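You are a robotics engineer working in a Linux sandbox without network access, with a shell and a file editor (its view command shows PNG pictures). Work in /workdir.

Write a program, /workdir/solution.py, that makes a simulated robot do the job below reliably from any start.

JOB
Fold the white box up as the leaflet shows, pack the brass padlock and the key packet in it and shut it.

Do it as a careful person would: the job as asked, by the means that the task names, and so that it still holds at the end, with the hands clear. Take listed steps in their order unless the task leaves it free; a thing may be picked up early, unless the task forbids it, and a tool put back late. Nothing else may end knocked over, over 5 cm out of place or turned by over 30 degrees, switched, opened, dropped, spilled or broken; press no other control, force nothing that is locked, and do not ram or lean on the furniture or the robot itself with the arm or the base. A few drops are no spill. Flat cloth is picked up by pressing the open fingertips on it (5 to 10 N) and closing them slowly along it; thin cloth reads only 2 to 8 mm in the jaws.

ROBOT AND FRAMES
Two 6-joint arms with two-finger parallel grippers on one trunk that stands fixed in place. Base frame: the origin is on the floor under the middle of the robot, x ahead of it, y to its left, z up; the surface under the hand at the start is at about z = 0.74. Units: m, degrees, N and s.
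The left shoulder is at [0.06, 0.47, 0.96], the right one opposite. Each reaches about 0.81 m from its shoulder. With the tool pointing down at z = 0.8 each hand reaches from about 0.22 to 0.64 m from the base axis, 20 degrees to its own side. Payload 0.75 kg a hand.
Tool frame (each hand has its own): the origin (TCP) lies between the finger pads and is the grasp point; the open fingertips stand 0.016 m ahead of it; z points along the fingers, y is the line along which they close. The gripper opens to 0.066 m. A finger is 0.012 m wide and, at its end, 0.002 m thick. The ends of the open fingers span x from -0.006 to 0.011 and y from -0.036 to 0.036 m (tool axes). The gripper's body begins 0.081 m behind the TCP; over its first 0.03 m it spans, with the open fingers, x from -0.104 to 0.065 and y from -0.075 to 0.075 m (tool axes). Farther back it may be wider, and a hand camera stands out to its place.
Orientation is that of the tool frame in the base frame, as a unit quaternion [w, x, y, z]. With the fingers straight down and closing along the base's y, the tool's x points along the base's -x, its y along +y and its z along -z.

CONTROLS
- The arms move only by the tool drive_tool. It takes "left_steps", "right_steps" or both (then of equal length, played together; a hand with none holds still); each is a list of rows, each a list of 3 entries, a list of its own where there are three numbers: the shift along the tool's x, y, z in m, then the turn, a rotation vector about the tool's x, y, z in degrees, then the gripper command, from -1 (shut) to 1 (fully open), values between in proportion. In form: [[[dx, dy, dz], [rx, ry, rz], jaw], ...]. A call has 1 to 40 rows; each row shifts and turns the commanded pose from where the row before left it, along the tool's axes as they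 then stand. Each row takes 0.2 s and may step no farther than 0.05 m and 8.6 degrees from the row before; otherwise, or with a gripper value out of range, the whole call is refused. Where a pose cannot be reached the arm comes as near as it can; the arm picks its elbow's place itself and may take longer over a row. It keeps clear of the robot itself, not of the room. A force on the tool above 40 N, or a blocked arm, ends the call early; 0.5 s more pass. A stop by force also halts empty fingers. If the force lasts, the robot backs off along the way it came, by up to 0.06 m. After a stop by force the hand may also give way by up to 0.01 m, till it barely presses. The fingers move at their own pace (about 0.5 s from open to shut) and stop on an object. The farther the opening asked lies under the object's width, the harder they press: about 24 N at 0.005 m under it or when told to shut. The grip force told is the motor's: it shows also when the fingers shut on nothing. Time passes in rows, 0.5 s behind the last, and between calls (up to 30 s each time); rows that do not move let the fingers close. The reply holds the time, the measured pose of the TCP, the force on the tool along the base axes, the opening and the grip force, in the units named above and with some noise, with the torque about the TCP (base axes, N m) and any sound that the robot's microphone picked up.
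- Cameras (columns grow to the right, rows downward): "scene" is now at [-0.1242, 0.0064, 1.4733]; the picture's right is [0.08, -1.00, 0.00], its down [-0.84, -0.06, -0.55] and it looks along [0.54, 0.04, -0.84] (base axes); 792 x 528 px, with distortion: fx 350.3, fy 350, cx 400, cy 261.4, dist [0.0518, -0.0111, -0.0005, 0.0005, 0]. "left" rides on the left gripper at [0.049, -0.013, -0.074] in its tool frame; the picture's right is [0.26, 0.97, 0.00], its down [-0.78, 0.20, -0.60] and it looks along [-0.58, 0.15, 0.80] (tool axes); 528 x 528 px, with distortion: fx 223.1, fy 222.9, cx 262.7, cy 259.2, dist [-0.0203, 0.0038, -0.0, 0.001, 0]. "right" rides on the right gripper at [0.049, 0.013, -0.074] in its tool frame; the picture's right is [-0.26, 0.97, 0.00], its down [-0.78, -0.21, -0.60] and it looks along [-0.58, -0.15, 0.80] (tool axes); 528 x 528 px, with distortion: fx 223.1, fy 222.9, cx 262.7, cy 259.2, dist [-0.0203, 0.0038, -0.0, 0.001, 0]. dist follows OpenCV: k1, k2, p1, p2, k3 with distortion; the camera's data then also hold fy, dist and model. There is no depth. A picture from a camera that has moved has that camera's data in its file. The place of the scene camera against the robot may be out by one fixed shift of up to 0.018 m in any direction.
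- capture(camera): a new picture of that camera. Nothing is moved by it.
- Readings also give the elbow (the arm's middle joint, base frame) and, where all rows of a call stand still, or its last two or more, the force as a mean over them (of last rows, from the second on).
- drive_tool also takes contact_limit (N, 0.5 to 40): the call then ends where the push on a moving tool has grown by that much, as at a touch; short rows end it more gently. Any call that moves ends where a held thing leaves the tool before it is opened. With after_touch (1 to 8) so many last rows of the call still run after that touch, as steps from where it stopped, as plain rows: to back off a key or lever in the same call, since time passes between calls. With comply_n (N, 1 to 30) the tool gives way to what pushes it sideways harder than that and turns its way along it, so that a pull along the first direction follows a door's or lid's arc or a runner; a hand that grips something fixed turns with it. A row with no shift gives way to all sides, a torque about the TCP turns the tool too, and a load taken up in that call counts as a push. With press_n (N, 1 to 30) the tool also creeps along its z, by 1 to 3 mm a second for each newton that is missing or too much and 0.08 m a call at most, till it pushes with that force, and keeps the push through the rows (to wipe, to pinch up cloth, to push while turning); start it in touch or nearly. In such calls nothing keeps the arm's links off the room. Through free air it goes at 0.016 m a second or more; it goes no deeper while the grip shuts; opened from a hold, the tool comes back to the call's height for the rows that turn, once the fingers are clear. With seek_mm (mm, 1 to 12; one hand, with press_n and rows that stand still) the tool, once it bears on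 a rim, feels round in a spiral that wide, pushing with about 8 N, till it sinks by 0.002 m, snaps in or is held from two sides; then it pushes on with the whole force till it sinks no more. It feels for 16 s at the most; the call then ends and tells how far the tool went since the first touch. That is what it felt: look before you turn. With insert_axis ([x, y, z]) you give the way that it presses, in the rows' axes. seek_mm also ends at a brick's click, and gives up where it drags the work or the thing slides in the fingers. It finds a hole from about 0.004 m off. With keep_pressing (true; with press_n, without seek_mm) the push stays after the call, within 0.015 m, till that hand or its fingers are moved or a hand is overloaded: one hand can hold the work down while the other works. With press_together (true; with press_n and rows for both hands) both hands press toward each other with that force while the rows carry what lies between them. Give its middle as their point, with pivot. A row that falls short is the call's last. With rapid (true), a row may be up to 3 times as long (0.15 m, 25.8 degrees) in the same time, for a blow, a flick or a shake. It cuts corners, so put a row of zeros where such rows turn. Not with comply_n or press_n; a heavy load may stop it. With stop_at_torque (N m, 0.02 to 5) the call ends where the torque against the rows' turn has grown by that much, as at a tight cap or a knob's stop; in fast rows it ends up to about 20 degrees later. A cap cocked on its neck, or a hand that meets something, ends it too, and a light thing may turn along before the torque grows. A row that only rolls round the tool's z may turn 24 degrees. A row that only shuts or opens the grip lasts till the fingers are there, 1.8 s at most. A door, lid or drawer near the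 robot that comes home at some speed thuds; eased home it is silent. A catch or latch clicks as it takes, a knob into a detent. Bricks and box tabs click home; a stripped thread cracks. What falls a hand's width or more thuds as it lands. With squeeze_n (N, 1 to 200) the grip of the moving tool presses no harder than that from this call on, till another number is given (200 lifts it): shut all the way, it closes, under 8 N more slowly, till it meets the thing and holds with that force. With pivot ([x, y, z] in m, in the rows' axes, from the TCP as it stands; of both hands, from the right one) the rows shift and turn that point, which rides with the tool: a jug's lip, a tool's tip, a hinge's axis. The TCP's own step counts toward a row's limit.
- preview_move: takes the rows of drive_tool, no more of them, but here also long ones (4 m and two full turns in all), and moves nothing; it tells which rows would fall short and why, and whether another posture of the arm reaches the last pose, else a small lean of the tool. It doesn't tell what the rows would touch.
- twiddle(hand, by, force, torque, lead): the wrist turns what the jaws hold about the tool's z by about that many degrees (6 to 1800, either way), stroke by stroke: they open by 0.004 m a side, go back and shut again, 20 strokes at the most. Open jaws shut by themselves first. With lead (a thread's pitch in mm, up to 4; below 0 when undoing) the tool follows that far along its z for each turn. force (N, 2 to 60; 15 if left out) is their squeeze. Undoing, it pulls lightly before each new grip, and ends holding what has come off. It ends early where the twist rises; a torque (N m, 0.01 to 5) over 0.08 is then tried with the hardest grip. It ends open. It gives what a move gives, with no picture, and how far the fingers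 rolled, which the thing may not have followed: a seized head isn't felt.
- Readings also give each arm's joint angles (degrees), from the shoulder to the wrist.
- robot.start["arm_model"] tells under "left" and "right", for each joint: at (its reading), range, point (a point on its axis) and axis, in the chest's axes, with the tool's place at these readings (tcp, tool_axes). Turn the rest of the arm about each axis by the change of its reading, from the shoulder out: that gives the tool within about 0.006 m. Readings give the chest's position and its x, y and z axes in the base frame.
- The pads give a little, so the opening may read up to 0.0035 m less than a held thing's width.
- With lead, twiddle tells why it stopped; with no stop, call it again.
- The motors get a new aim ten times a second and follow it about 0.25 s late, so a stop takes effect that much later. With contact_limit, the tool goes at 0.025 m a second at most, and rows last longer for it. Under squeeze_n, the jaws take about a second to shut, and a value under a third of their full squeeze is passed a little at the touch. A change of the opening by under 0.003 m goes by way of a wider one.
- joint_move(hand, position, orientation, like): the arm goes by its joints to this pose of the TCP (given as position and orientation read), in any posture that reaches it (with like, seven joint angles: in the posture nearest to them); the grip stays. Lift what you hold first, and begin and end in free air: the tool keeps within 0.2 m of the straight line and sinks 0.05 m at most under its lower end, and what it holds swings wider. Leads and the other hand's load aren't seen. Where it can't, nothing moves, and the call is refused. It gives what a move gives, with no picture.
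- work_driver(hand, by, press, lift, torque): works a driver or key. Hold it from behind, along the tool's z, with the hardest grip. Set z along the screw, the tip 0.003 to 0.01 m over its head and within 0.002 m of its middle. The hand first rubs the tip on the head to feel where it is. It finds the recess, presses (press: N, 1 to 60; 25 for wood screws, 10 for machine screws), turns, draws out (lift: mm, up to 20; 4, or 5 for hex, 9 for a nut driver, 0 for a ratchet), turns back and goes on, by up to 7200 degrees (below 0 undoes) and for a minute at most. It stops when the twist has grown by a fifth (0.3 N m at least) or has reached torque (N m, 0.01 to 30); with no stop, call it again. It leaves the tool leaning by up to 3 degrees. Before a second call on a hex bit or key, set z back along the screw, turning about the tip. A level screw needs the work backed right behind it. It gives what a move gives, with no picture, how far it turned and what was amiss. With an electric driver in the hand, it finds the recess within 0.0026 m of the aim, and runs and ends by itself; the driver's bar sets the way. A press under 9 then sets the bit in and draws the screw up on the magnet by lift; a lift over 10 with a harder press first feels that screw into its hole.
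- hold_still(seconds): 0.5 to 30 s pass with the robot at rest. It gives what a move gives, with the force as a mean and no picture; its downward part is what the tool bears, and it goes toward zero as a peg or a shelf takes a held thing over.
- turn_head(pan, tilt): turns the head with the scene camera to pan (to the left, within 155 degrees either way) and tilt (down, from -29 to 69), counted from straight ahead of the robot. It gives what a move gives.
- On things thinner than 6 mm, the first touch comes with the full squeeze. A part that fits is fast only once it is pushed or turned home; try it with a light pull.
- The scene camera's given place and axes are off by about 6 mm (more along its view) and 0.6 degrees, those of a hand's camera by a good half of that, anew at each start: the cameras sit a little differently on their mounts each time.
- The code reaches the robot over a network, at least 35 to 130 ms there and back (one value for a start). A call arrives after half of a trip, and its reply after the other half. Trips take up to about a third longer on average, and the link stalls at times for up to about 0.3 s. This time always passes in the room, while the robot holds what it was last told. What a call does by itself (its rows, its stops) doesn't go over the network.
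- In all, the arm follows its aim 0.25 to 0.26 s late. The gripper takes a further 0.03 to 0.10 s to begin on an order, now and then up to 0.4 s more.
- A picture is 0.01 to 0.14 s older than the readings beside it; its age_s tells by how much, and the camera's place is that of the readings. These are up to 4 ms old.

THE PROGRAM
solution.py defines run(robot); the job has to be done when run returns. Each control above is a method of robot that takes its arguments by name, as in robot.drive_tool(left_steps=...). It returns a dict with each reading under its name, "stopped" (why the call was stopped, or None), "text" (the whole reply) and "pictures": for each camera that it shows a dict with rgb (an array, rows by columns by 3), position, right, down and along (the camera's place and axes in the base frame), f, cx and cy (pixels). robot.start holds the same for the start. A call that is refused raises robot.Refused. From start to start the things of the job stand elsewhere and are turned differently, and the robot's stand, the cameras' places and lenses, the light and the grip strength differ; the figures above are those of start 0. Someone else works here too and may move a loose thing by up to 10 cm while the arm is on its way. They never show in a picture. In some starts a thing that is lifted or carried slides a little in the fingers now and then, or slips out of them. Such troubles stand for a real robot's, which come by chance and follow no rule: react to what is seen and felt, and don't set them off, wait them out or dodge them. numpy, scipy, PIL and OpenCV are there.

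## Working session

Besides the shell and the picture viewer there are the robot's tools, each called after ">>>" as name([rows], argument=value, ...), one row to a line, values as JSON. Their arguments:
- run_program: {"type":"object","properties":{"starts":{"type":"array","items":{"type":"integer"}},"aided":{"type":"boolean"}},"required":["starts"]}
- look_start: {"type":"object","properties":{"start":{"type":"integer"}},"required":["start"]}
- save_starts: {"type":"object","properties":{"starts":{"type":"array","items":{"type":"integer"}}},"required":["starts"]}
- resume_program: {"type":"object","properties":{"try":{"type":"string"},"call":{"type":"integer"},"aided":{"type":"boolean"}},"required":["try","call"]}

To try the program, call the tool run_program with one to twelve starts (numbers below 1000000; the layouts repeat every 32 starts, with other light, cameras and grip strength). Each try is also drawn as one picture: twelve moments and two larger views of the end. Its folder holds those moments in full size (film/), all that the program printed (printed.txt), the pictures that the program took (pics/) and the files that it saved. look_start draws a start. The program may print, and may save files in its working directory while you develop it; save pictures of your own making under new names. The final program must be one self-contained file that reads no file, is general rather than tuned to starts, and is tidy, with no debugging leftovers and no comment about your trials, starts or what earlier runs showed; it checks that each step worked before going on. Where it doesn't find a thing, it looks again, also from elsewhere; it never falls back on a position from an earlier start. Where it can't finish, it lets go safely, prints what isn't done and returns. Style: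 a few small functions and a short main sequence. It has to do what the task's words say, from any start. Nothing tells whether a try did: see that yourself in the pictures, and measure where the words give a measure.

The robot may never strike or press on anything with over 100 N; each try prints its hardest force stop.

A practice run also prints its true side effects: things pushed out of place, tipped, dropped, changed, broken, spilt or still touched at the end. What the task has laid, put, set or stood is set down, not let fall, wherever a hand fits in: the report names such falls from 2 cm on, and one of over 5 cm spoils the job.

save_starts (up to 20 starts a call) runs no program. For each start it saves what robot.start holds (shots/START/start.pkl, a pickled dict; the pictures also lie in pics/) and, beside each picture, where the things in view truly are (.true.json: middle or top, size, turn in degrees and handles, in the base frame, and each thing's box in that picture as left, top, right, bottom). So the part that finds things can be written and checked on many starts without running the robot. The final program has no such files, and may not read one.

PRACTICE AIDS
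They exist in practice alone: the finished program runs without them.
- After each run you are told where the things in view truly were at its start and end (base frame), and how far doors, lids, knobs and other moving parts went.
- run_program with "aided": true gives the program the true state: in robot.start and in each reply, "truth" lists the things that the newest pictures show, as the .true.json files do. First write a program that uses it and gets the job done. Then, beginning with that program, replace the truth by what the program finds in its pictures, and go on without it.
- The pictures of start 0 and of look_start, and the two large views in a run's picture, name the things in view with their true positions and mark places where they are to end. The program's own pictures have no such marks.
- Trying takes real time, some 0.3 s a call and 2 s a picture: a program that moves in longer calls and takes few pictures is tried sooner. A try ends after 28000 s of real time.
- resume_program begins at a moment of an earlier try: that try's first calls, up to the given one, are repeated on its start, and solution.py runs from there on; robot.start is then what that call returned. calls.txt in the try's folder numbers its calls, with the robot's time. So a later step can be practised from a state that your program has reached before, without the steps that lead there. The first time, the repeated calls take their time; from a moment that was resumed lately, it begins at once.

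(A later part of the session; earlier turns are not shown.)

>>> resume_program(try="085_start129", call=239, aided=true)

```text
start 129: the program ran to its end; ended at 505 s after 31 calls; force stops 0; side effects: none; picture: runs/093_start129/film.png
truly, at the start (base frame, m): white box middle [0.422, -0.065, 0.741], turned 173.0 degrees; brass padlock middle [0.492, 0.198, 0.748], turned 16.0 degrees; white box inside top [0.422, -0.066, 0.743], turned 173.0 degrees; key packet middle [0.41, 0.216, 0.748], turned 3.0 degrees; white box right side middle [0.31, -0.051, 0.741], turned to -0.0 degrees (shut 90.0, open 0.0); white box right front ear middle [0.322, 0.046, 0.741], turned to -0.0 degrees (shut 90.0, open 0.0); white box right back ear middle [0.298, -0.148, 0.741], turned to 0.0 degrees (shut 90.0, open 0.0); white box inner wall middle [0.441, 0.092, 0.741], turned to -0.0 degrees (shut 90.0, open 0.0); white box wall top middle [0.438, 0.063, 0.741], turned to -0.0 degrees (shut 90.0, open 0.0); white box front wall middle [0.434, 0.033, 0.741], turned to -0.0 degrees (shut 90.0, open 0.0); white box back wall middle [0.41, -0.162, 0.741], turned to -0.0 degrees (shut 90.0, open 0.0); white box right lid wing middle [0.298, -0.245, 0.741], turned to 0.0 degrees (shut 90.0, open 0.0); white box lid middle [0.399, -0.254, 0.741], turned to 0.0 degrees (shut 90.0, open 0.0); white box left side middle [0.535, -0.078, 0.741], turned to -0.0 degrees (shut 90.0, open 0.0); white box left front ear middle [0.546, 0.019, 0.741], turned to -0.0 degrees (shut 90.0, open 0.0); white box left back ear middle [0.523, -0.175, 0.741], turned to 0.0 degrees (shut 90.0, open 0.0)
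truly, at the end (base frame, m): white box middle [0.386, -0.028, 0.741], turned -178.0 degrees; brass padlock middle [0.49, 0.277, 0.748], turned 91.0 degrees; white box inside top [0.386, -0.03, 0.743], turned -178.0 degrees; key packet middle [0.324, 0.277, 0.748], turned -1.0 degrees; white box inner wall middle [0.383, 0.051, 0.799], turned to 69.5 degrees (shut 90.0, open 0.0); white box wall top middle [0.382, 0.076, 0.787], turned to 39.1 degrees (shut 90.0, open 0.0); white box left side middle [0.472, -0.025, 0.768], turned to 90.4 degrees (shut 90.0, open 0.0); white box left front ear middle [0.44, 0.042, 0.768], turned to 90.1 degrees (shut 90.0, open 0.0); white box left back ear middle [0.445, -0.094, 0.768], turned to 91.7 degrees (shut 90.0, open 0.0); white box front wall middle [0.382, 0.059, 0.763], turned to 52.0 degrees (shut 90.0, open 0.0); white box right front ear middle [0.326, 0.038, 0.768], turned to 90.1 degrees (shut 90.0, open 0.0); white box right side middle [0.299, -0.032, 0.768], turned to 90.5 degrees (shut 90.0, open 0.0); white box right back ear middle [0.331, -0.098, 0.768], turned to 92.3 degrees (shut 90.0, open 0.0); white box lid middle [0.393, -0.22, 0.742], turned to 0.0 degrees (shut 90.0, open 0.0); white box lid flap middle [0.396, -0.308, 0.742], turned to 0.0 degrees (shut 90.0, open 0.0); white box left lid wing middle [0.495, -0.219, 0.742], turned to 0.0 degrees (shut 90.0, open 0.0)
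truly, parts that move: white box right side turns from 90 (shut) to 0 (open) degrees: -0 at the start, -0 to 90.5 on the way, 90.5 at the end; white box right front ear turns from 90 (shut) to 0 (open) degrees: -0 at the start, -0 to 90.1 on the way, 90.1 at the end; white box right back ear turns from 90 (shut) to 0 (open) degrees: 0 at the start, 0 to 92.4 on the way, 92.3 at the end; white box inner wall turns from 90 (shut) to 0 (open) degrees: -0 at the start, -0 to 121.1 on the way, 69.5 at the end; white box wall top turns from 90 (shut) to 0 (open) degrees: -0 at the start, -0 to 70.8 on the way, 39.1 at the end; white box front wall turns from 90 (shut) to 0 (open) degrees: -0 at the start, -0 to 90.5 on the way, 52 at the end; white box back wall turns from 90 (shut) to 0 (open) degrees: -0 at the start, -0.9 to 0.9 on the way, 0 at the end; white box right lid wing turns from 90 (shut) to 0 (open) degrees: 0 at the start, 0 to 0.4 on the way, 0.4 at the end
END t504 box 386 -28 182  R=90 L=90 rf=90 lf=90 rb=92 lb=92 F=52 T=39 I=70
look#7 0.73 t459 box 383 -33 179  d[-1 -1] 0.3 R=90(-0) L=90(-0) rf=88(+4) lf=88(+4) rb=92(+1) lb=92(+0) F=43(-47) T=33(-6) I=68(-82) 
truth t459 box 383 -33 179  R=90 L=90 rf=88 lf=88 rb=92 lb=92 F=43 T=33 I=68
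look#11 0.95 t461 box 383 -33 179  d[ 0 -1] 0.2 T=33(+8) I=68(-13) 
look#15 0.92 t465 box 383 -33 179  d[-1  0] 0.2 T=33(+37) I=68(-35) 
  creased t473 box 383 -33 179  - l e[-1  1 -1] r[0 0 0] F[-1  2  4] g65.9/0
  over t476 box 384 -32 179  rf=90 lf=90 F=90 l e[-2 -2  1] r[0 0 0] F[-9 12  6] g66.0/0
  tight t482 box 384 -32 179 tilt1 F=90.5 T=58.3 I=121.1 l e[-2  1 -8] r[0 0 0] F[ 14 -20 -13] g8.4/26
  slid t494 box 385 -30 181  F=90.2 T=65.2 I=114.7 l e[-3  3 -7] r[0 0 1] F[ 0 -1 19] g8.1/26
    F=90.2 T=65.2 I=114.7 r e[ 1 -3 -4] r[ 0  1 -1] F[ 3  5 21] g0.0/18
  pressed t498 box 386 -28 182  F=90.4 T=70.8 I=101.5 r e[ 0 -4 -5] r[ 0  1 -1] F[ 2  4 20] g0.0/19
look#31 0.92 t504 box 386 -28 182  d[-1 -2] 0.4 F=52(-1) T=39(+2) I=70(-14)
```

```bash
cd /workdir && wc -l dev/*.py && cat mk.sh && cat dev/final.py
```

```text
     2 dev/all.py
   215 dev/bench.py
   117 dev/box.py
    11 dev/build.py
     1 dev/calib.py
     1 dev/calib_old.py
     8 dev/cam.py
   311 dev/core.py
   270 dev/core5.py
    79 dev/dbg.py
    59 dev/dbg5.py
    82 dev/dbg8.py
    24 dev/e1.py
    13 dev/e10.py
    29 dev/e11.py
    25 dev/e12.py
    30 dev/e13.py
    23 dev/e2.py
    25 dev/e3.py
    18 dev/e4.py
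    23 dev/e5.py
    25 dev/e6.py
    28 dev/e7.py
    27 dev/e8.py
    33 dev/e9.py
   224 dev/eyes.py
    16 dev/f1.py
    24 dev/f2.py
    27 dev/f3.py
    25 dev/f4.py
    29 dev/f5.py
    27 dev/f6.py
    31 dev/f7.py
    33 dev/f8.py
    54 dev/f9.py
    14 dev/final.py
    20 dev/g1.py
    23 dev/h1.py
    36 dev/h2.py
     6 dev/h3.py
    15 dev/h4.py
    13 dev/h5.py
    14 dev/h6.py
     5 dev/head.py
    19 dev/i1.py
    15 dev/i2.py
    12 dev/j1.py
   151 dev/job.py
    27 dev/kin.py
    51 dev/lib0.py
    53 dev/lib1.py
   107 dev/lib2.py
    96 dev/mock.py
    17 dev/mont.py
    21 dev/offline.py
   460 dev/ops.py
   363 dev/ops5.py
   224 dev/ops6.py
   327 dev/ops7.py
   328 dev/ops8.py
   100 dev/ops_old.py
     8 dev/state.py
     2 dev/sub.py
    12 dev/tips.py
    48 dev/vis0.py
     3 dev/x1.py
  4559 total
#!/bin/sh
cd /workdir; cat dev/core.py dev/box.py dev/eyes.py dev/ops.py dev/bench.py dev/job.py dev/calib.py dev/dbg.py "$@" > solution.py


def run(robot):
    bench = Bench(robot)
    steps = [('find the blank', Bench.get_ready), ('lay the padlock and the packet aside', make_room), ('fold the tray', fold_tray),
             ('fold the lid', fold_lid), ('pack the padlock and the packet', pack), ('shut the lid', shut)]
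    try:
        while steps:
            steps[0][1](bench)
            steps.pop(0)
    except (Trouble, robot.Refused) as why:
        regain(bench.arms)
        print(f'Stopped because {why}. Not done: {", ".join(name for name, _ in steps)}.')
    bench.park()
```

```bash
cd /workdir && cat dev/job.py
```

```text
# ---------------------------------------------------------------- the job

def fetch(bench, arm, thing, place, yaw, goal, goal_yaws, high):
    """Carry a thing to the goal, unless a last look from over it shows that it has gone."""
    rims = bench.box.rims()
    here, _ = plan_carry(arm, place, yaw, goal, goal_yaws, rims)
    if strain(arm, [here]) > 0.85 and np.linalg.norm((place - SHOULDER[arm.name])[:2]) > 0.58:
        return rake(arm, place)
    travel((arm, here.shifted(Z * 0.075)))
    score, place, yaw = bench.close_view(arm).search(thing, place, 0.025, yaw + np.r_[-15:16:3, 75:106:3])
    found(thing, score, place, yaw)  #dbg
    if score > FOUND:
        here, there = plan_carry(arm, place, yaw, goal, goal_yaws, rims)
        travel((arm, here.shifted(Z * 0.03)), clear=0.05)
        carry(arm, here, there, high)


def put_aside(bench, thing, other):
    """Lay a thing clear of the folding, beyond the box's front. Out of that hand's reach, the other hands it over on the blank."""
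    arm, across, first = bench.front_arm, bench.aside, max(0.29, bench.room.near + 0.05)
    for _ in range(6):
        (place, yaw), taken = bench.find(thing), bench.find(other)[0]
        if abs(place @ arm.outward - across) < 0.02 and first - 0.02 < place[0] < first + 0.22:
            return
        bench.look_over()
        if place @ arm.outward > -0.06:
            spots = [x * X + across * arm.outward + TABLE * Z for x in first + np.arange(0, 0.21, 0.02)]
            goal = min(spots, key=lambda spot: abs(spot[0] - place[0]) + 9 * max(0, 0.11 - np.linalg.norm(spot - taken)) + 9 * max(0, 0.06 - abs(spot[0] - 0.39)))
            bench.attempt(fetch, bench, arm, thing, place, yaw, goal, (90, 270), 0.028)
        else:
            goal = min((bench.box(x, y, 3) for x in (-40, 0, 40) for y in (-140, 150, 180, 210)), key=lambda spot: np.linalg.norm(spot[:2] - (0.35, 0)))
            bench.attempt(fetch, bench, arm.other, thing, place, yaw, goal, (0, 180), 0.028)
    raise Trouble(f'the {thing.__name__} could not be laid aside')


def make_room(bench):
    put_aside(bench, padlock, packet)
    put_aside(bench, packet, padlock)
    bench.look()


def station(bench, edge=0):
    """From where to where ahead the box may stand for work on its near (-1) or far (1) edge, or on its ends."""
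    near, far = bench.room.near, bench.room.far
    if edge < 0:
        return max(0.395, near + 0.153) + np.array([0, 0.03])
    return min(max(0.395, near + (0.085 if edge else 0.11)), far - (0.18 if edge else 0.145)) - np.array([0.025, 0])


def fold(bench, hoped, least, where, move, arm, *args):
    """Work on the first of these panels until it is seen to stay bent. Each time round a little less will do."""
    name = next(iter(hoped))
    for tries in range(5):
        bench.bring(*where)
        log(move.__name__, name)  #dbg
        through = bench.attempt(move, arm, bench.box, *args)
        bench.look(bench.box.bent(hoped if through else {}), loose=list(hoped))
        if bench.box.bends[name] >= least - 2 * tries:
            return
    raise Trouble(f'the panel {name} would not stay folded')


def edge_of(box, side):
    return np.sign(box.x[0] * side)


def fold_tray(bench):
    """The sides up, their ears in, and the front wall rolled over the ears."""
    box = bench.box
    across = -0.025 if bench.lid_arm.name == 'right' else min(0.025, bench.room.left - 0.31)
    for side in sorted((1, -1), key=lambda side: abs(station(bench, edge_of(box, side))[0] - box.centre[0])):
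        if bench.box.bends['side', side] > 80: continue  #dbg
        low, high = station(bench, edge_of(box, side))
        skew = bench.box.x[1] * side
        nearer = np.clip(1.5 * (high - 0.395) + 0.35 * skew, 0, 0.07) if edge_of(box, side) > 0 and skew < 0.25 else 0
        fold(bench, {('side', side): 90, ('ear', side, 1): -25, ('ear', side, -1): -25}, 86, (low, high, across - nearer), raise_side, bench.arms, side)
    for side, end in itertools.product((1, -1), repeat=2):
        if bench.box.bends['ear', side, end] > 80: continue  #dbg
        fold(bench, {('ear', side, end): 91}, 86, (*station(bench), across), fold_ear, bench.lid_arm if end > 0 else bench.front_arm, side, end)
    if bench.box.bends['front'] < 80:  #dbgif
        fold_front(bench, across)


def fold_front(bench, across):
    """The front wall is done when its tabs have been heard to click and it is seen to stay up."""
    names = ['front', 'top', 'inner']
    for _ in range(6):
        if bench.box.bends['front'] <= 80:
            bench.front_arm.clicks = 0
        bench.bring(*station(bench), across)
        log('front')  #dbg
        bench.attempt(roll_front, bench.front_arm, bench.box)
        bench.look(*(bench.box.bent(dict(zip(names, bends))) for bends in ((90, 88, 92), (45, 40, 55), (0, 12, 6))), loose=names[:1])
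        if bench.box.bends['front'] <= 80:
            bench.look(loose=names)
        elif bench.front_arm.clicks:
            return
    raise Trouble('the front wall\'s tabs would not click home')


def fold_lid(bench):
    """The wings and the flap creased against the table, and the back wall raised with the lid."""
    across = min(0.12, bench.aside - 0.135) * bench.front_arm.outward[1]
    for side in sorted((1, -1), key=lambda side: -edge_of(bench.box, side)):
        if bench.box.bends['wing', side] > 80: continue  #dbg
        fold(bench, {('wing', side): 94}, 90, (*station(bench, edge_of(bench.box, side)), across), crease_wing, bench.lid_arm, side)
    if bench.box.bends['flap'] < 50:  #dbgif
        fold(bench, {'flap': 60}, 54, (*station(bench), across), crease_flap, bench.lid_arm)
    if bench.box.bends['back'] < 25:  #dbgif
        fold(bench, {'back': 37, 'lid': 3}, 28, (*station(bench), 0.03 * bench.front_arm.outward[1]), raise_lid, bench.lid_arm)


def pack(bench):
    """Lay in whichever thing is not yet seen in the box."""
    for _ in range(8):
        missing = [(thing, x) for thing, x in ((padlock, -32), (packet, 32)) if not bench.holds(thing)]
        if not missing:
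            return
        thing, x = missing[0]
        bench.attempt(fetch, bench, bench.front_arm, thing, *bench.find(thing), bench.box(x, 0, 3), bench.box.yaw + np.array([0, 180]), 0.072)
        bench.look()
    raise Trouble(f'the {thing.__name__} could not be packed')


def shut(bench):
    """Shut the lid, and see that it stays down when both hands have let go."""
    names = ['back', 'lid', 'flap']
    for tries in range(5):
        log('shut')  #dbg
        if bench.box.bends['back'] + bench.box.bends['lid'] > 160:
            bench.attempt(press_lid, bench.front_arm, bench.box, 3 * tries)
        else:
            bench.bring(*station(bench), 0.03 * bench.front_arm.outward[1])
            bench.attempt(shut_lid, bench.lid_arm, bench.box)
        bench.look(*(bench.box.bent(dict(zip(names, bends))) for bends in ((88, 92, 86), (48, 46, 60), (37, 2, 60))), loose=names[:2])
        if bench.box.bends['back'] > 82 and bench.box.bends['back'] + bench.box.bends['lid'] > 176 and not any(map(bench.holds, (padlock, packet))):
            return
    raise Trouble('the lid would not stay shut')


def job(bench):
    if not bench.box.standing():
        make_room(bench)
    fold_tray(bench)
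    fold_lid(bench)
    if bench.box.bends['lid'] < 30:  #dbgif
        pack(bench)
    shut(bench)
    bench.park()
```

```bash
cd /workdir && cat dev/ops.py
```

```text
# ---------------------------------------------------------------- moving about

def easiest(arm, options, way=lambda option: option, rims=None, others=None, upright=0.3):
    """The option whose way (a list of poses) strains the arm least and, where that is little, leans and turns least."""
    def cost(option):
        poses = way(option)
        return (max(strain(arm, poses[::max(1, len(poses) // 4)] + poses[-1:], rims, others), 0.5)
                + upright * np.arccos(min(1, -poses[0].R[2, 2])) + np.linalg.norm(turn_between(arm.pose.R, poses[0].R)) / 3000)
    best = min(options, key=cost)
    PLAN.append('%s%.2f' % (arm.name[0], strain(arm, way(best), rims, others)) + ('' if strain.parts.max() < 0.9 else str(strain.parts.round(1))))  #dbg
    return best


def travel(*moves, clear=0.1):
    """Take each (arm, pose) there through free air. A hand that has to turn does so on its own side."""
    plans = {}
    for arm, goal in moves:
        arm.load = np.zeros(3)
        here, there = (pose.shifted(Z * max(0, TABLE + clear - pose.tip[2]), push=(0, 0, 0)) for pose in (arm.pose, goal))
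        turns = np.linalg.norm(turn_between(here.R, there.R)) > 30
        away, back = (pose.shifted(turns * (arm.outward * np.clip(0.14 - pose.tip @ arm.outward, 0, 0.1)
                                            + X * (np.clip(pose.tip[0], 0.33, 0.41) - pose.tip[0]))) for pose in (here, there))
        plans[arm] = arm.line([here, away], step=0.035) + arm.swing(back) + arm.line([there], step=0.035)
    drive(plans)
    for arm, _ in moves:
        if arm.adrift or np.linalg.norm(arm.measured().tip - arm.pose.tip) > 0.006:
            log('  rehome', arm.adrift, state(arm))  #dbg
            arm.home(arm.pose)
    if any(np.linalg.norm(arm.pose.tip - goal.tip) > 0.001 for arm, goal in moves):
        drive({arm: arm.line([goal], step=0.025) for arm, goal in moves})


def regain(arms):
    """After a stop: set down what is held, take the hands out of the work, the one that pins it last, and fix where they are told to be."""
    for arm in arms:
        if arm.grip > 10 and arm.opening > 0.025:
            with contextlib.suppress(Trouble):
                drive({arm: arm.plain([Z * (TABLE + 0.005 - arm.measured().tip[2]) / 10] * 10, 0)}, contact_limit=15)
    for arm in sorted(arms, key=lambda arm: -arm.opening):
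        for _ in range(3):
            with contextlib.suppress(Trouble):
                drive({arm: arm.back_off()}, squeeze_n=200)
                break
    for arm in arms:
        with contextlib.suppress(Trouble):
            arm.read(arm.robot.hold_still(seconds=0.5))
            arm.home(arm.measured().but(push=(0, 0, 0), bite=0))


def leaning(lean, toward, jaws):
    """Tool axes with the fingers down, the hand leaning toward a bearing, and the jaws closing along another."""
    return rot(rot(Z, toward) @ Y, lean) @ frame(-Z, rot(Z, jaws) @ X)


def from_shoulder(arm, place, leans):
    """Tool axes for a hand that leans toward its shoulder, or a little aside of it."""
    to = SHOULDER[arm.name] - place
    return [leaning(lean, toward, toward + jaws) for lean in leans
            for toward in atand(to[1], to[0]) + np.array([-40, -20, 0, 20, 40]) for jaws in (0, 90, 180, 270)]


def drag(arm, box, goal):
    """Press the fingertips on the middle of the blank and draw it toward the goal. It follows most of the way."""
    by = goal.centre - box.centre
    by *= min(1.2, 0.12 / np.linalg.norm(by))
    place = box(0, 50, 3) - by * 0.15
    here, there = easiest(arm, ([Pose(place + by * t, R, 0.03) for t in (0, 1)] for R in from_shoulder(arm, place, (15, 30, 45))), rims=box.rims())
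    travel((arm, here.shifted(Z * 0.012)), (arm.other, aside(arm.other)))
    arm.go(here, here.but(push=-7 * Z), there.but(push=2.5 * unit(by) - 7 * Z), there, there.shifted(Z * 0.02), step=0.01)


def wall_grip(box, side, along, flip, lean):
    """A pose with the open jaws round a standing side."""
    out = box.x * side
    return Pose(box(87 * side, along, 28), rot(out, lean) @ frame(-Z, out * flip), 0.046)


def gripped(pose):
    return pose.but(gap=CARD, bite=0.01)


def slide(arms, box, goal):
    """Take a standing side and slide the box to the goal."""
    ways = [[wall_grip(b, side, along, flip, lean) for b in (box, goal)] for side in box.standing()
            for along in (-30, 0, 30) for flip in (1, -1) for lean in range(-40, 41, 10)]
    rims = np.vstack([box.rims(), goal.rims()])
    arm, (here, there) = min(((arm, easiest(arm, ways, rims=rims)) for arm in arms), key=lambda pair: strain(*pair, rims))
    travel((arm, here), (arm.other, aside(arm.other)))
    arm.go(*[gripped(here)] * 3, gripped(there), step=0.012, turn=3, squeeze_n=200)
    arm.go(there, there, there.shifted(Z * 0.06))


def aside(arm):
    """The hand as it stands, but out of the other's way."""
    return arm.pose.shifted(arm.outward * max(0, 0.27 - arm.pose.tip @ arm.outward))


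# ---------------------------------------------------------------- folding

def hold_down(arm, places, rims, way):
    """Pin the card with the shut fingertips on one of these places, while the other hand comes to the start of its way."""
    pose = easiest(arm, (Pose(place, R) for place in places for R in from_shoulder(arm, place, (25, 35, 45))),
                   lambda pose: [pose.but(push=(-8, 0, -22))], rims, way[::3] + way[-1:], 0.1)
    travel((arm, pose.shifted(Z * 0.012)), (arm.other, way[0]))
    arm.go(pose, pose.but(push=-18 * Z), step=0.006)


def braced(arm, poses, step=0.01, most=22):
    """One hand goes through these poses while the other, which pins the card, leans against its push."""
    plans = {arm: [], arm.other: []}
    down = min(most, 28 - np.linalg.norm(arm.other.force) - arm.other.pose.push[2])
    for pose in poses:
        plans[arm] += arm.line([pose], step)
        pin = arm.other.pose.but(push=[*pose.push[:2] * -0.5, -down])
        plans[arm.other] += arm.other.line([pin] * (len(plans[arm]) - len(plans[arm.other])))
    drive(plans)


class Across:
    """Poses with the jaws across a crease. Places are in mm and pushes in N, as (outward, upward) from the crease."""

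    def __init__(self, place, out, flip, lean):
        self.place, self.out, self.flip, self.plane = place, out, flip, np.column_stack([out, Z])
        self.axis, self.R = np.cross(out, Z), rot(out, lean) @ frame(-Z, -out * flip)

    def __call__(self, tip, roll=-6, push=(0, 0), gap=66):
        """The pose of the outer fingertip."""
        return Pose(self.place + self.plane @ tip * MM, rot(self.axis, roll) @ self.R, gap * MM, -self.flip, 0, self.plane @ push)

    def inner(self, tip, roll=-42, push=(0, 0), gap=0):
        """The pose of the inner fingertip."""
        return self(tip, roll, push, gap).but(finger=self.flip)

    def moved(self, by):
        other = copy.copy(self)
        other.place = self.place + by
        return other

    def tip(self, arm):
        return (arm.measured().tip - self.place) @ self.plane / MM

    def nudge(self, length, force):
        """Down on the table beside a flap, and against its edge."""
        return [self((length + 10, 14)), self((length + 10, -1.5)), self((length + 9, -1.5), push=(0, -4)),
                self((length, -1.5), push=(-4, -4)), self((length, -1.5), push=(-force, -4))]

    def sweep(self, lengths, width, angles, force=7):
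        """The finger's pad lifts a flap by its edge, slips under it and takes it over with its tip.

        Of a double crease the outer one gives way while the pad overhangs, and the inner one after that."""
        poses = []
        for a in angles:
            roll = np.interp(a, (32, 46, 76, 86), (-6, 12, 12, -10)) if len(lengths) > 1 else -6
            slipped, link = np.interp(a, (35, 80), (0, 11)), np.interp(a, (0, 32, 82, 180), (0, 16, 16, 114))
            edge = sum(lengths[:-1]) * heading(link) + lengths[-1] * heading(a) + 1.5 * heading(a - 90)
            bending = width * np.interp(a / len(lengths), (0, 13, 150), (0, 0.95, 1.2)) / (sum(lengths) - slipped)
            push = bending * heading(a + 90) - np.interp(a, (45, 80), (force, 1)) * heading(a)
            poses.append(self(edge - slipped * heading(max(a, 90 + roll)), roll, push))
        return poses


def acrosses(places, out, leans=range(-40, 41, 10)):
    return [Across(place, out, flip, lean) for place in places for flip in (1, -1) for lean in leans]


def beside(at, pin):
    """The same way across a crease, nearly in line with the pin."""
    return at.moved(at.axis * 0.85 * ((pin - at.place) @ at.axis))


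def start_flap(arm, at, lengths, width, first):
    """A slow stroke, aimed at the pin, leaves a flat flap's edge a little off the table, so that the next gets a sure hold."""
    length = sum(lengths)
    for force in (13, 15, 16):
        aimed = beside(at, arm.other.pose.tip)
        braced(arm, aimed.nudge(length, force))
        off = at.out * np.clip(aimed.tip(arm)[0] + 1 - length, -8, 5) * MM
        at, aimed = at.moved(off), aimed.moved(off)
        braced(arm, aimed.sweep(lengths, width, np.arange(2, first + 0.1, len(lengths)), force))
        BRIEF.append('off %.0f 1st(%.0f %s)' % (off @ at.out / MM, np.linalg.norm(aimed.tip(arm)) - length, moved()))  #dbg
        braced(arm, aimed.sweep(lengths, width, [first], 2) + aimed.nudge(length, 0)[:1] + at.nudge(length, width / 18)
               + at.sweep(lengths, width, np.linspace(6, first + 6, 6), width / 18))
        BRIEF.append('2nd(%.0f %s)' % (np.linalg.norm(at.tip(arm)) - length, moved()))  #dbg
        if np.linalg.norm(at.tip(arm)) > length - 9:
            return at
        braced(arm, at.sweep(lengths, width, [first], 0))
    raise Trouble('a flap would not lift')


def crease(arm, box, bend, places, out, lengths, width, top, pins, extra=0, seconds=4):
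    """While the other hand pins the blank, fold a flap far over from its present bend, so that it springs back to upright."""
    def way(at):
        down = at.nudge(sum(lengths), 0)[:2]
        return beside(at, pins[0]).nudge(sum(lengths), 0)[:2] + down + at.sweep(lengths, width, np.linspace(20, top, 5))
    first = 12 + 13 * len(lengths)
    at = easiest(arm, acrosses(places, out), way, box.rims(), [Pose(pins[0], leaning(40, 90 * arm.other.outward[1], 0))])
    hold_down(arm.other, pins, box.rims(), way(at) + [way(at)[-1].shifted(-out * 0.03)])
    if bend < 25:
        at = start_flap(arm, at, lengths, width, first)
    poses = at.sweep(lengths, width, np.arange(top, first + 9 if bend < 25 else 10, -8)[::-1])
    braced(arm, poses)
    BRIEF.append('%s %s' % (moved(), at.tip(arm).round()))  #dbg
    for push in np.arange(5, extra + 1, 3):
        if np.linalg.norm(arm.force) < 32 and atand(*at.tip(arm)[::-1]) < top + 2:
            arm.go(poses[-1].but(push=poses[-1].push - Z * push))
    for _ in range(2 * (top > 150)):
        arm.stiffen()
        arm.go(poses[-1])
    arm.robot.hold_still(seconds=seconds)
    arm.load = np.zeros(3)
    BRIEF.append('held %s %s F%s' % (moved(), at.tip(arm).round(), arm.force.round()))  #dbg
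    back = [pose.but(push=(0, 0, 0)) for pose in at.sweep(lengths, width, top * np.array([0.92, 0.8, 0.7, 0.58]))]
    braced(arm, back + [back[-1].shifted(out * 0.015 + Z * 0.02)], 0.02)


def raise_side(arms, box, side):
    """The right hand does this, unless the side's edge points well to the left."""
    arm = arms[int(box.x[1] * side < 0.25)]
    own = np.sign(box.y @ arm.outward)
    crease(arm, box, box.bends['side', side], [box(86.5 * side, y * own, 1.5) for y in (35, 50)], box.x * side, [53], 137, 148,
           [box(-20 * side, -y * own, 3) for y in (15, 25)], 23, 10)


def crease_wing(arm, box, side):
    crease(arm, box, box.bends['wing', side], [box(82 * side, 224, 1.5)], box.x * side, [44.6], 119, 160,
           [box(-25 * side, y, 3) for y in (178, 184)])


def crease_flap(arm, box):
    """The flap is left short of square, so that it presses on the front wall and keeps the lid shut."""
    crease(arm, box, box.bends['flap'], [box(0, 257.5, 1.5)], box.y, [44.1], 155, 112, [box(0, y, 3) for y in (150, 160)], 0, 1)


def fold_ear(arm, box, side, end):
    """While the other hand holds the side, one finger takes its ear round, and the jaws pinch it."""
    def way(flip, lean):
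        R = rot(box.x, -lean * end) @ frame(-Z, -box.x * side * flip)
        return [Pose(box((86.5 - u) * side, (68.3 + v) * end, 36), R, g * MM, flip) for u, v, g in (
            (-36 - 20 * splayed, 30, 0), (-8, 36, 0), (14, 36, 24), (32, 22, 52), (38, 0, 52), (36, -18, 52), (25 + gap / 2, -32, 52), (gap - 1.5, -32, gap))]
    gap, splayed = 17.5 if box.bends['ear', side, end] < 70 else 15, box.bends['ear', side, end] < -28
    grips = [wall_grip(box, side, -12 * end, flip, lean * end * side) for flip in (1, -1) for lean in (25, 30, 35, 40)]
    poses = easiest(arm, (way(flip, lean) for flip in (1, -1) for lean in (20, 25, 30, 35)), others=grips[2:3])
    grip = easiest(arm.other, grips, lambda grip: [grip], others=poses)
    travel((arm.other, grip), (arm, poses[0]))
    arm.other.go(*[gripped(grip)] * 3, squeeze_n=200)
    arm.go(*poses[1:-1], step=0.012)
    arm.go(poses[-1])
    arm.robot.hold_still(seconds=3)
    show('pinched', arm)  #dbg
    arm.go(*poses[-2:-6:-1], step=0.015)
    arm.other.go(grip, grip)


def sliding(arm, poses):
    """A braced move in which card slides between the jaws, so that it goes on where it is taken for a lost hold."""
    for way in (poses, poses[-1:], poses[-1:]):
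        with contextlib.suppress(Slipped):
            return braced(arm, way, 0.01, 16)


def rolling(at, bend):
    """From this bend on, a finger stands the front wall up and lays the inner wall over the ears, between the jaws."""
    if bend < 20:
        poses = [at.inner((128, 14)), at.inner((122, 3)), at.inner((104, 3), push=(-3, 0))]
        poses += [at.inner(far * heading(a), -42, 1.8 * heading(a + 90) - pull * heading(a), gap) for a, far, pull, gap in (
            (15, 102, 3, 0), (30, 98, 2, 0), (50, 94, 1, 0), (70, 91, 0, 0), (88, 89, 0, 20), (106, 88, 0, 44))]
        poses += [at.inner((0, 53) + far * heading(a), roll, 4 * heading(a + 90), gap) for a, far, roll, gap in ((135, 40, -38, 56), (152, 43, -30, 52))]
    elif bend <= 80:
        poses = [at(far * heading(bend - 14), -45) for far in (80, 42)]
        poses += [at(44 * heading(a), -45, 4 * heading(a + 90)) for a in np.linspace(bend, 88, 4)] + [at((1.5, 45), -32, (-5, -2), 56)]
    else:
        return [at((u, z), 0, gap=gap) for u, z, gap in ((8, 70, 50), (8, 50, 50), (4, 32, 45))]
    return poses + [at((1.5, z), roll, push, gap) for z, roll, push, gap in ((44, -22, (-5, -2), 47), (42, -11, (-4, -3), 43), (39, -3, (-3, -4), 43))]


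def tucking(at):
    """The inner fingertip follows the inner wall's end down as the jaws shut; higher up, the pad would catch that edge."""
    return [at((1.5, z), 0, (-3, -push), gap).about(0).but(bite=bite * MM) for z, gap, push, bite in (
        (28, 43, 6, 0), (19, 38, 7, 0), (11, 33, 7, 0), (11, 33, 7, 0), (11, 33, 7, 0), (11, 22, 4, 4), (11, 10, 2, 10))]


def retucking(at, z):
    """Where the tabs jam on the floor, the jaws take the inner wall lower down and the hand helps them with a pull."""
    return [at((1.5, z), 0, push, gap).about(0).but(bite=bite * MM) for push, gap, bite in (
        *[((0, 0), 30, 0)] * 3, ((3, 1), 20, 6), *[((7, 3), 10, 10)] * 4, *[((0, 0), 10, 10)] * 2)]


def on_wall(box):
    """Poses in which the shut fingertips lie across the front wall's top, at its near end."""
    near = -np.sign(box.x[0])
    return [Pose(box(72 * near, -60, 57), rot(box.x, -back) @ rot(box.y, lean * near) @ frame(-Z, box.x * flip))
            for lean in (30, 35, 40) for back in (5, 15, 25) for flip in (1, -1)]


def seat_tabs(arm, box):
    """The jaws, which squeeze the inner wall against the ears, slide it down while the other hand presses its top: the tabs go home."""
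    tight, other = arm.pose.but(push=(0, 0, 0)), arm.other
    box = box.moved([*box.y[:2] * ((arm.measured().tip - box(0, -68)) @ box.y) / MM, 0])
    top = easiest(other, on_wall(box), lambda pose: [pose.but(push=-24 * Z)], others=[tight], upright=0.1)
    travel((other, top.shifted(Z * 0.015)))
    other.go(top, top.but(push=-3 * Z), step=0.006)
    pushes = np.repeat([8, 15, 20, 24], 4)
    with contextlib.suppress(Slipped):
        drive({arm: arm.line([tight.shifted(-Z * 0.003, push=-push * Z) for push in pushes]),
               other: other.line([top.but(push=-push * Z) for push in pushes])})
    show('slid', arm, ['F', 'T', 'I']); show('', other, ['F', 'T', 'I'])  #dbg
    free = tight.but(gap=0.024, bite=0)
    drive({arm: arm.line([tight] * 2 + [free] * 8), other: other.line([top.but(push=-22 * Z)] * 10)})
    show('pressed', other, ['F', 'T', 'I'])  #dbg
    drive({arm: arm.line([free.shifted(Z * 0.06 + X * 0.025)]), other: other.line([top.but(push=-5 * Z)])})
    other.go(top, top.shifted(Z * 0.03 - X * 0.01))


def roll_front(arm, box):
    """Stand the front wall up and lock it, from wherever it has got to, while the other hand pins the floor."""
    bend, pins = box.bends['front'], [box(0, y, 3) for y in (35, 50)]
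    at = easiest(arm, acrosses([box(0, -71.6, 1.5)], -box.y, (-10, 0, 10)), lambda at: rolling(at, bend) + tucking(at), others=on_wall(box)[-1:])
    poses = rolling(at, bend) + tucking(at)
    if bend < 20:
        crease(arm, box, 0, [box(0, -124.7, 1.5)], -box.y, [6.8, 51.1], 170, 64, pins, 0, 0.5)
        travel((arm, poses[0]))
    else:
        hold_down(arm.other, pins, box.rims(), poses)
    show('creased', arm)  #dbg
    braced(arm, poses[:max(1, len(poses) - 11)], 0.01, 16)
    show('over', arm)  #dbg
    for way in (poses[-11:] + poses[-1:] * 4, retucking(at, 8), retucking(at, 6)):
        sliding(arm, way)
        show('tight', arm, ['F', 'T', 'I'])  #dbg
        if arm.opening < 0.012:
            return seat_tabs(arm, box)
    raise Trouble('the inner wall did not go down')


def lifting(at, start):
    """The shut fingers come in under the lid's end, which stands at this angle, and take it up with the back wall."""
    poses = [at.inner(186 * heading(start) + (u, -14)) for u in (50, 0)]
    poses += [at.inner(186 * heading(a) - (4, 14), push=heading(a + 90)) for a in np.linspace(start + 3, 62, 6)]
    return poses + [at.inner(far * heading(a), push=1.4 * heading(a + 90)) for a, far in ((76, 158), (92, 148))]


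def raise_lid(arm, box):
    """A first stroke on the flap leaves the lid's end off the table, and a second stands the back wall up."""
    def first(at):
        poses = [at.inner((232, 14)), at.inner((222, 4))]
        poses += [at.inner(190.5 * heading(a), push=heading(a + 90) - pull * heading(a)) for a, pull in ((1.2, 4), (6, 4), (15, 3), (24, 2), (33, 2), (42, 2))]
        return poses + [at.inner(far * heading(a)) for a, far in ((30, 193), (18, 200), (8, 225))]

    def way(at):
        return first(at) * int(box.lid_slope() < 8) + lifting(at, max(5.5, box.lid_slope() - 6))
    at = easiest(arm, acrosses([box(0, 71.6, 1.5)], box.y, (-20, -10, 0, 10, 20)), way)
    hold_down(arm.other, [box(0, y, 3) for y in (0, 10)], np.vstack([box.rims(), box.bent({'back': 85, 'lid': 15}).rims()]), way(at))
    braced(arm, way(at)[1:], 0.015, 16)
    show('up', arm)  #dbg
    arm.robot.hold_still(seconds=2)
    braced(arm, [pose.but(push=(0, 0, 0)) for pose in lifting(at, 30)[-2::-1]], 0.025, 16)


def closing(at, box):
    """One finger brings the lid over; the other then backs the back wall while the hand rolls the lid down.

    A lid that has been over before stands upright on a leaning back wall, and the open jaws come at both from behind."""
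    if box.lid_slope() < 60:
        poses = lifting(at, box.lid_slope() - 8) + [at.inner((0, 52.8) + far * heading(a), -42, 190 / far * heading(a + 90), gap)
                                                    for a, far, gap in ((110, 75, 20), (127, 60, 55), (138, 55, 66), (146, 54, 66))]
    else:
        poses = [at((u, z), -46, (-push, 0), 64) for u, z, push in ((115, 32, 0), (80, 32, 1), (40, 34, 3), (15, 37, 4), (2, 39, 4))]
    return poses + [at((1.5, 37), roll, push, 64) for roll, push in ((-41, (-2, -2)), (-35, (-4, -8)), (-28, (-4, -11)), (-23, (-2, -5)))]


def pushing(at):
    """The shut fingers hold the front wall down, come in over it against the flap, and follow that down.

    The flap's edge has to stay near their tips; higher up it would catch."""
    return [at.inner((-5, 66), -52), at.inner((-5, 54), -52), at.inner((-5, 54), -52, (0, -16)), at.inner((45, 66), -52)] + [
        at.inner((u, z), -26, (-push, 0)) for u, z, push in ((45, 76, 0), (12, 76, 3), (0, 76, 4), (-11, 74, 4), (-12, 62, 4))]


def shut_lid(arm, box):
    """One hand brings the lid over and backs the box, while the other pushes the flap in behind the front wall."""
    front = arm.other
    *over, backed, lower, tucked, down = easiest(arm, (closing(at, box) for at in acrosses([box(0, 71.6, 1.5)], box.y, (-20, -10, 0, 10))))
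    above, touch, hold, clear, *push = easiest(front, map(pushing, acrosses([box(0, -71.6, 1.5)], -box.y, (-20, -10, 0, 10, 20))), others=[backed, down])
    travel((arm, over[0]), (front, above))
    front.go(touch, hold, step=0.006)
    arm.go(*over[1:], step=0.015, turn=3)
    show('over', arm)  #dbg
    arm.go(backed, turn=3)
    show('backed', arm)  #dbg
    front.go(touch, above, clear, *push[:2], step=0.01)
    drive({arm: arm.line([backed.but(push=backed.push - 2 * box.y)]), front: front.line(push[2:-1], 0.005)})
    show('pushed', front)  #dbg
    drive({arm: arm.line([lower, tucked, tucked], turn=2), front: front.line(push[-1:], 0.004)})
    for _ in range(3):
        show('tucked', arm)  #dbg
        if arm.measured().tip[2] - tucked.tip[2] > 0.002:
            arm.stiffen(most=8)
            arm.go(tucked, tucked)
    if arm.measured().tip[2] - tucked.tip[2] > 0.007:
        raise Trouble('the flap would not go in')
    front.go(push[-1].shifted(-box.y * 0.024, push=(0, 0, 0)), clear, step=0.008)
    show('away', arm)  #dbg
    arm.load = np.zeros(3)
    arm.go(down, turn=2)
    show('down', arm)  #dbg
    press_lid(front, box, 0)
    arm.go(*(down.shifted(Z * up + box.y * out, push=(0, 0, 0)) for up, out in ((0.01, 0.008), (0.07, 0.02))))


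def press_lid(arm, box, deeper):
    """The shut fingertips press the lid's end down level with the front wall, or so many mm deeper, and let the creases settle."""
    pose = easiest(arm, (at.inner((-24, 55 - deeper), -22) for at in acrosses([box(0, -71.6, 1.5)], -box.y, (-10, 0, 10))), lambda pose: [pose])
    travel((arm, pose.shifted(Z * 0.035)))
    arm.go(pose, *[pose.but(push=-2 * Z)] * 2, step=0.006)
    arm.robot.hold_still(seconds=5)
    show('pressed', arm)  #dbg
    arm.go(pose.shifted(Z * 0.005), pose.shifted(Z * 0.06), step=0.008)


# ---------------------------------------------------------------- carrying

def grasp(place, yaw, lean, tilt):
    """A pose with the open jaws round a thing, closing along a bearing."""
    jaw = rot(Z, yaw) @ X
    return Pose(place + Z * (0.004 + 0.03 * abs(sind(tilt))), rot(np.cross(Z, jaw), tilt) @ rot(jaw, lean) @ frame(-Z, jaw), OPEN)


def plan_carry(arm, place, yaw, goal, goal_yaws, rims):
    """Where to take hold of a thing and where to let go. It is taken squarely where that is in reach."""
    for skews, tilts in (((0,), (0,)), ((-15, 0, 15), (-10, 0, 10))):
        way = easiest(arm, ([grasp(place, yaw + flip + skew, lean, tilt), grasp(goal, goal_yaw, lean, tilt)] for skew in skews for tilt in tilts
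                            for flip in (0, 180) for lean in range(-45, 46, 9) for goal_yaw in goal_yaws), rims=rims)
        if strain(arm, way, rims) < 0.9:
            break
    return way


def rake(arm, place):
    """Draw a thing that is too far for the jaws toward the shoulder, with the fingertips behind it."""
    to = (SHOULDER[arm.name] - place) * (1, 1, 0)
    bearing, pull = atand(to[1], to[0]), min(0.13, np.linalg.norm(to) - 0.57)
    here, there = easiest(arm, ([Pose(place + unit(to) * far + Z * 0.008, leaning(each, bearing, bearing + jaws), 0.024)
                                 for far, each in ((-0.034, lean), (pull, 18))] for lean in (30, 35, 40, 45, 50, 54) for jaws in (90, 270)))
    travel((arm, there.shifted(Z * 0.05)))
    arm.go(here.shifted(Z * 0.04), here, there, there.shifted(Z * 0.03 - unit(to) * 0.008), step=0.012)


def carry(arm, here, there, high):
    """Take hold of a thing, carry it so high over the table, and set it down."""
    def holding(pose):
        return pose.but(gap=0.04, bite=0.04)
    arm.go(here, *[holding(here)] * 3, squeeze_n=200)
    log('  grip', state(arm))  #dbg
    if not 0.027 < arm.opening < 0.05:
        raise Trouble('the jaws did not get the thing')
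    arm.go(*(holding(pose.shifted(Z * high)) for pose in (here, there)), holding(there))
    free = there.but(gap=arm.opening + 0.014)
    arm.go(free, free, free.shifted(Z * 0.07))
```

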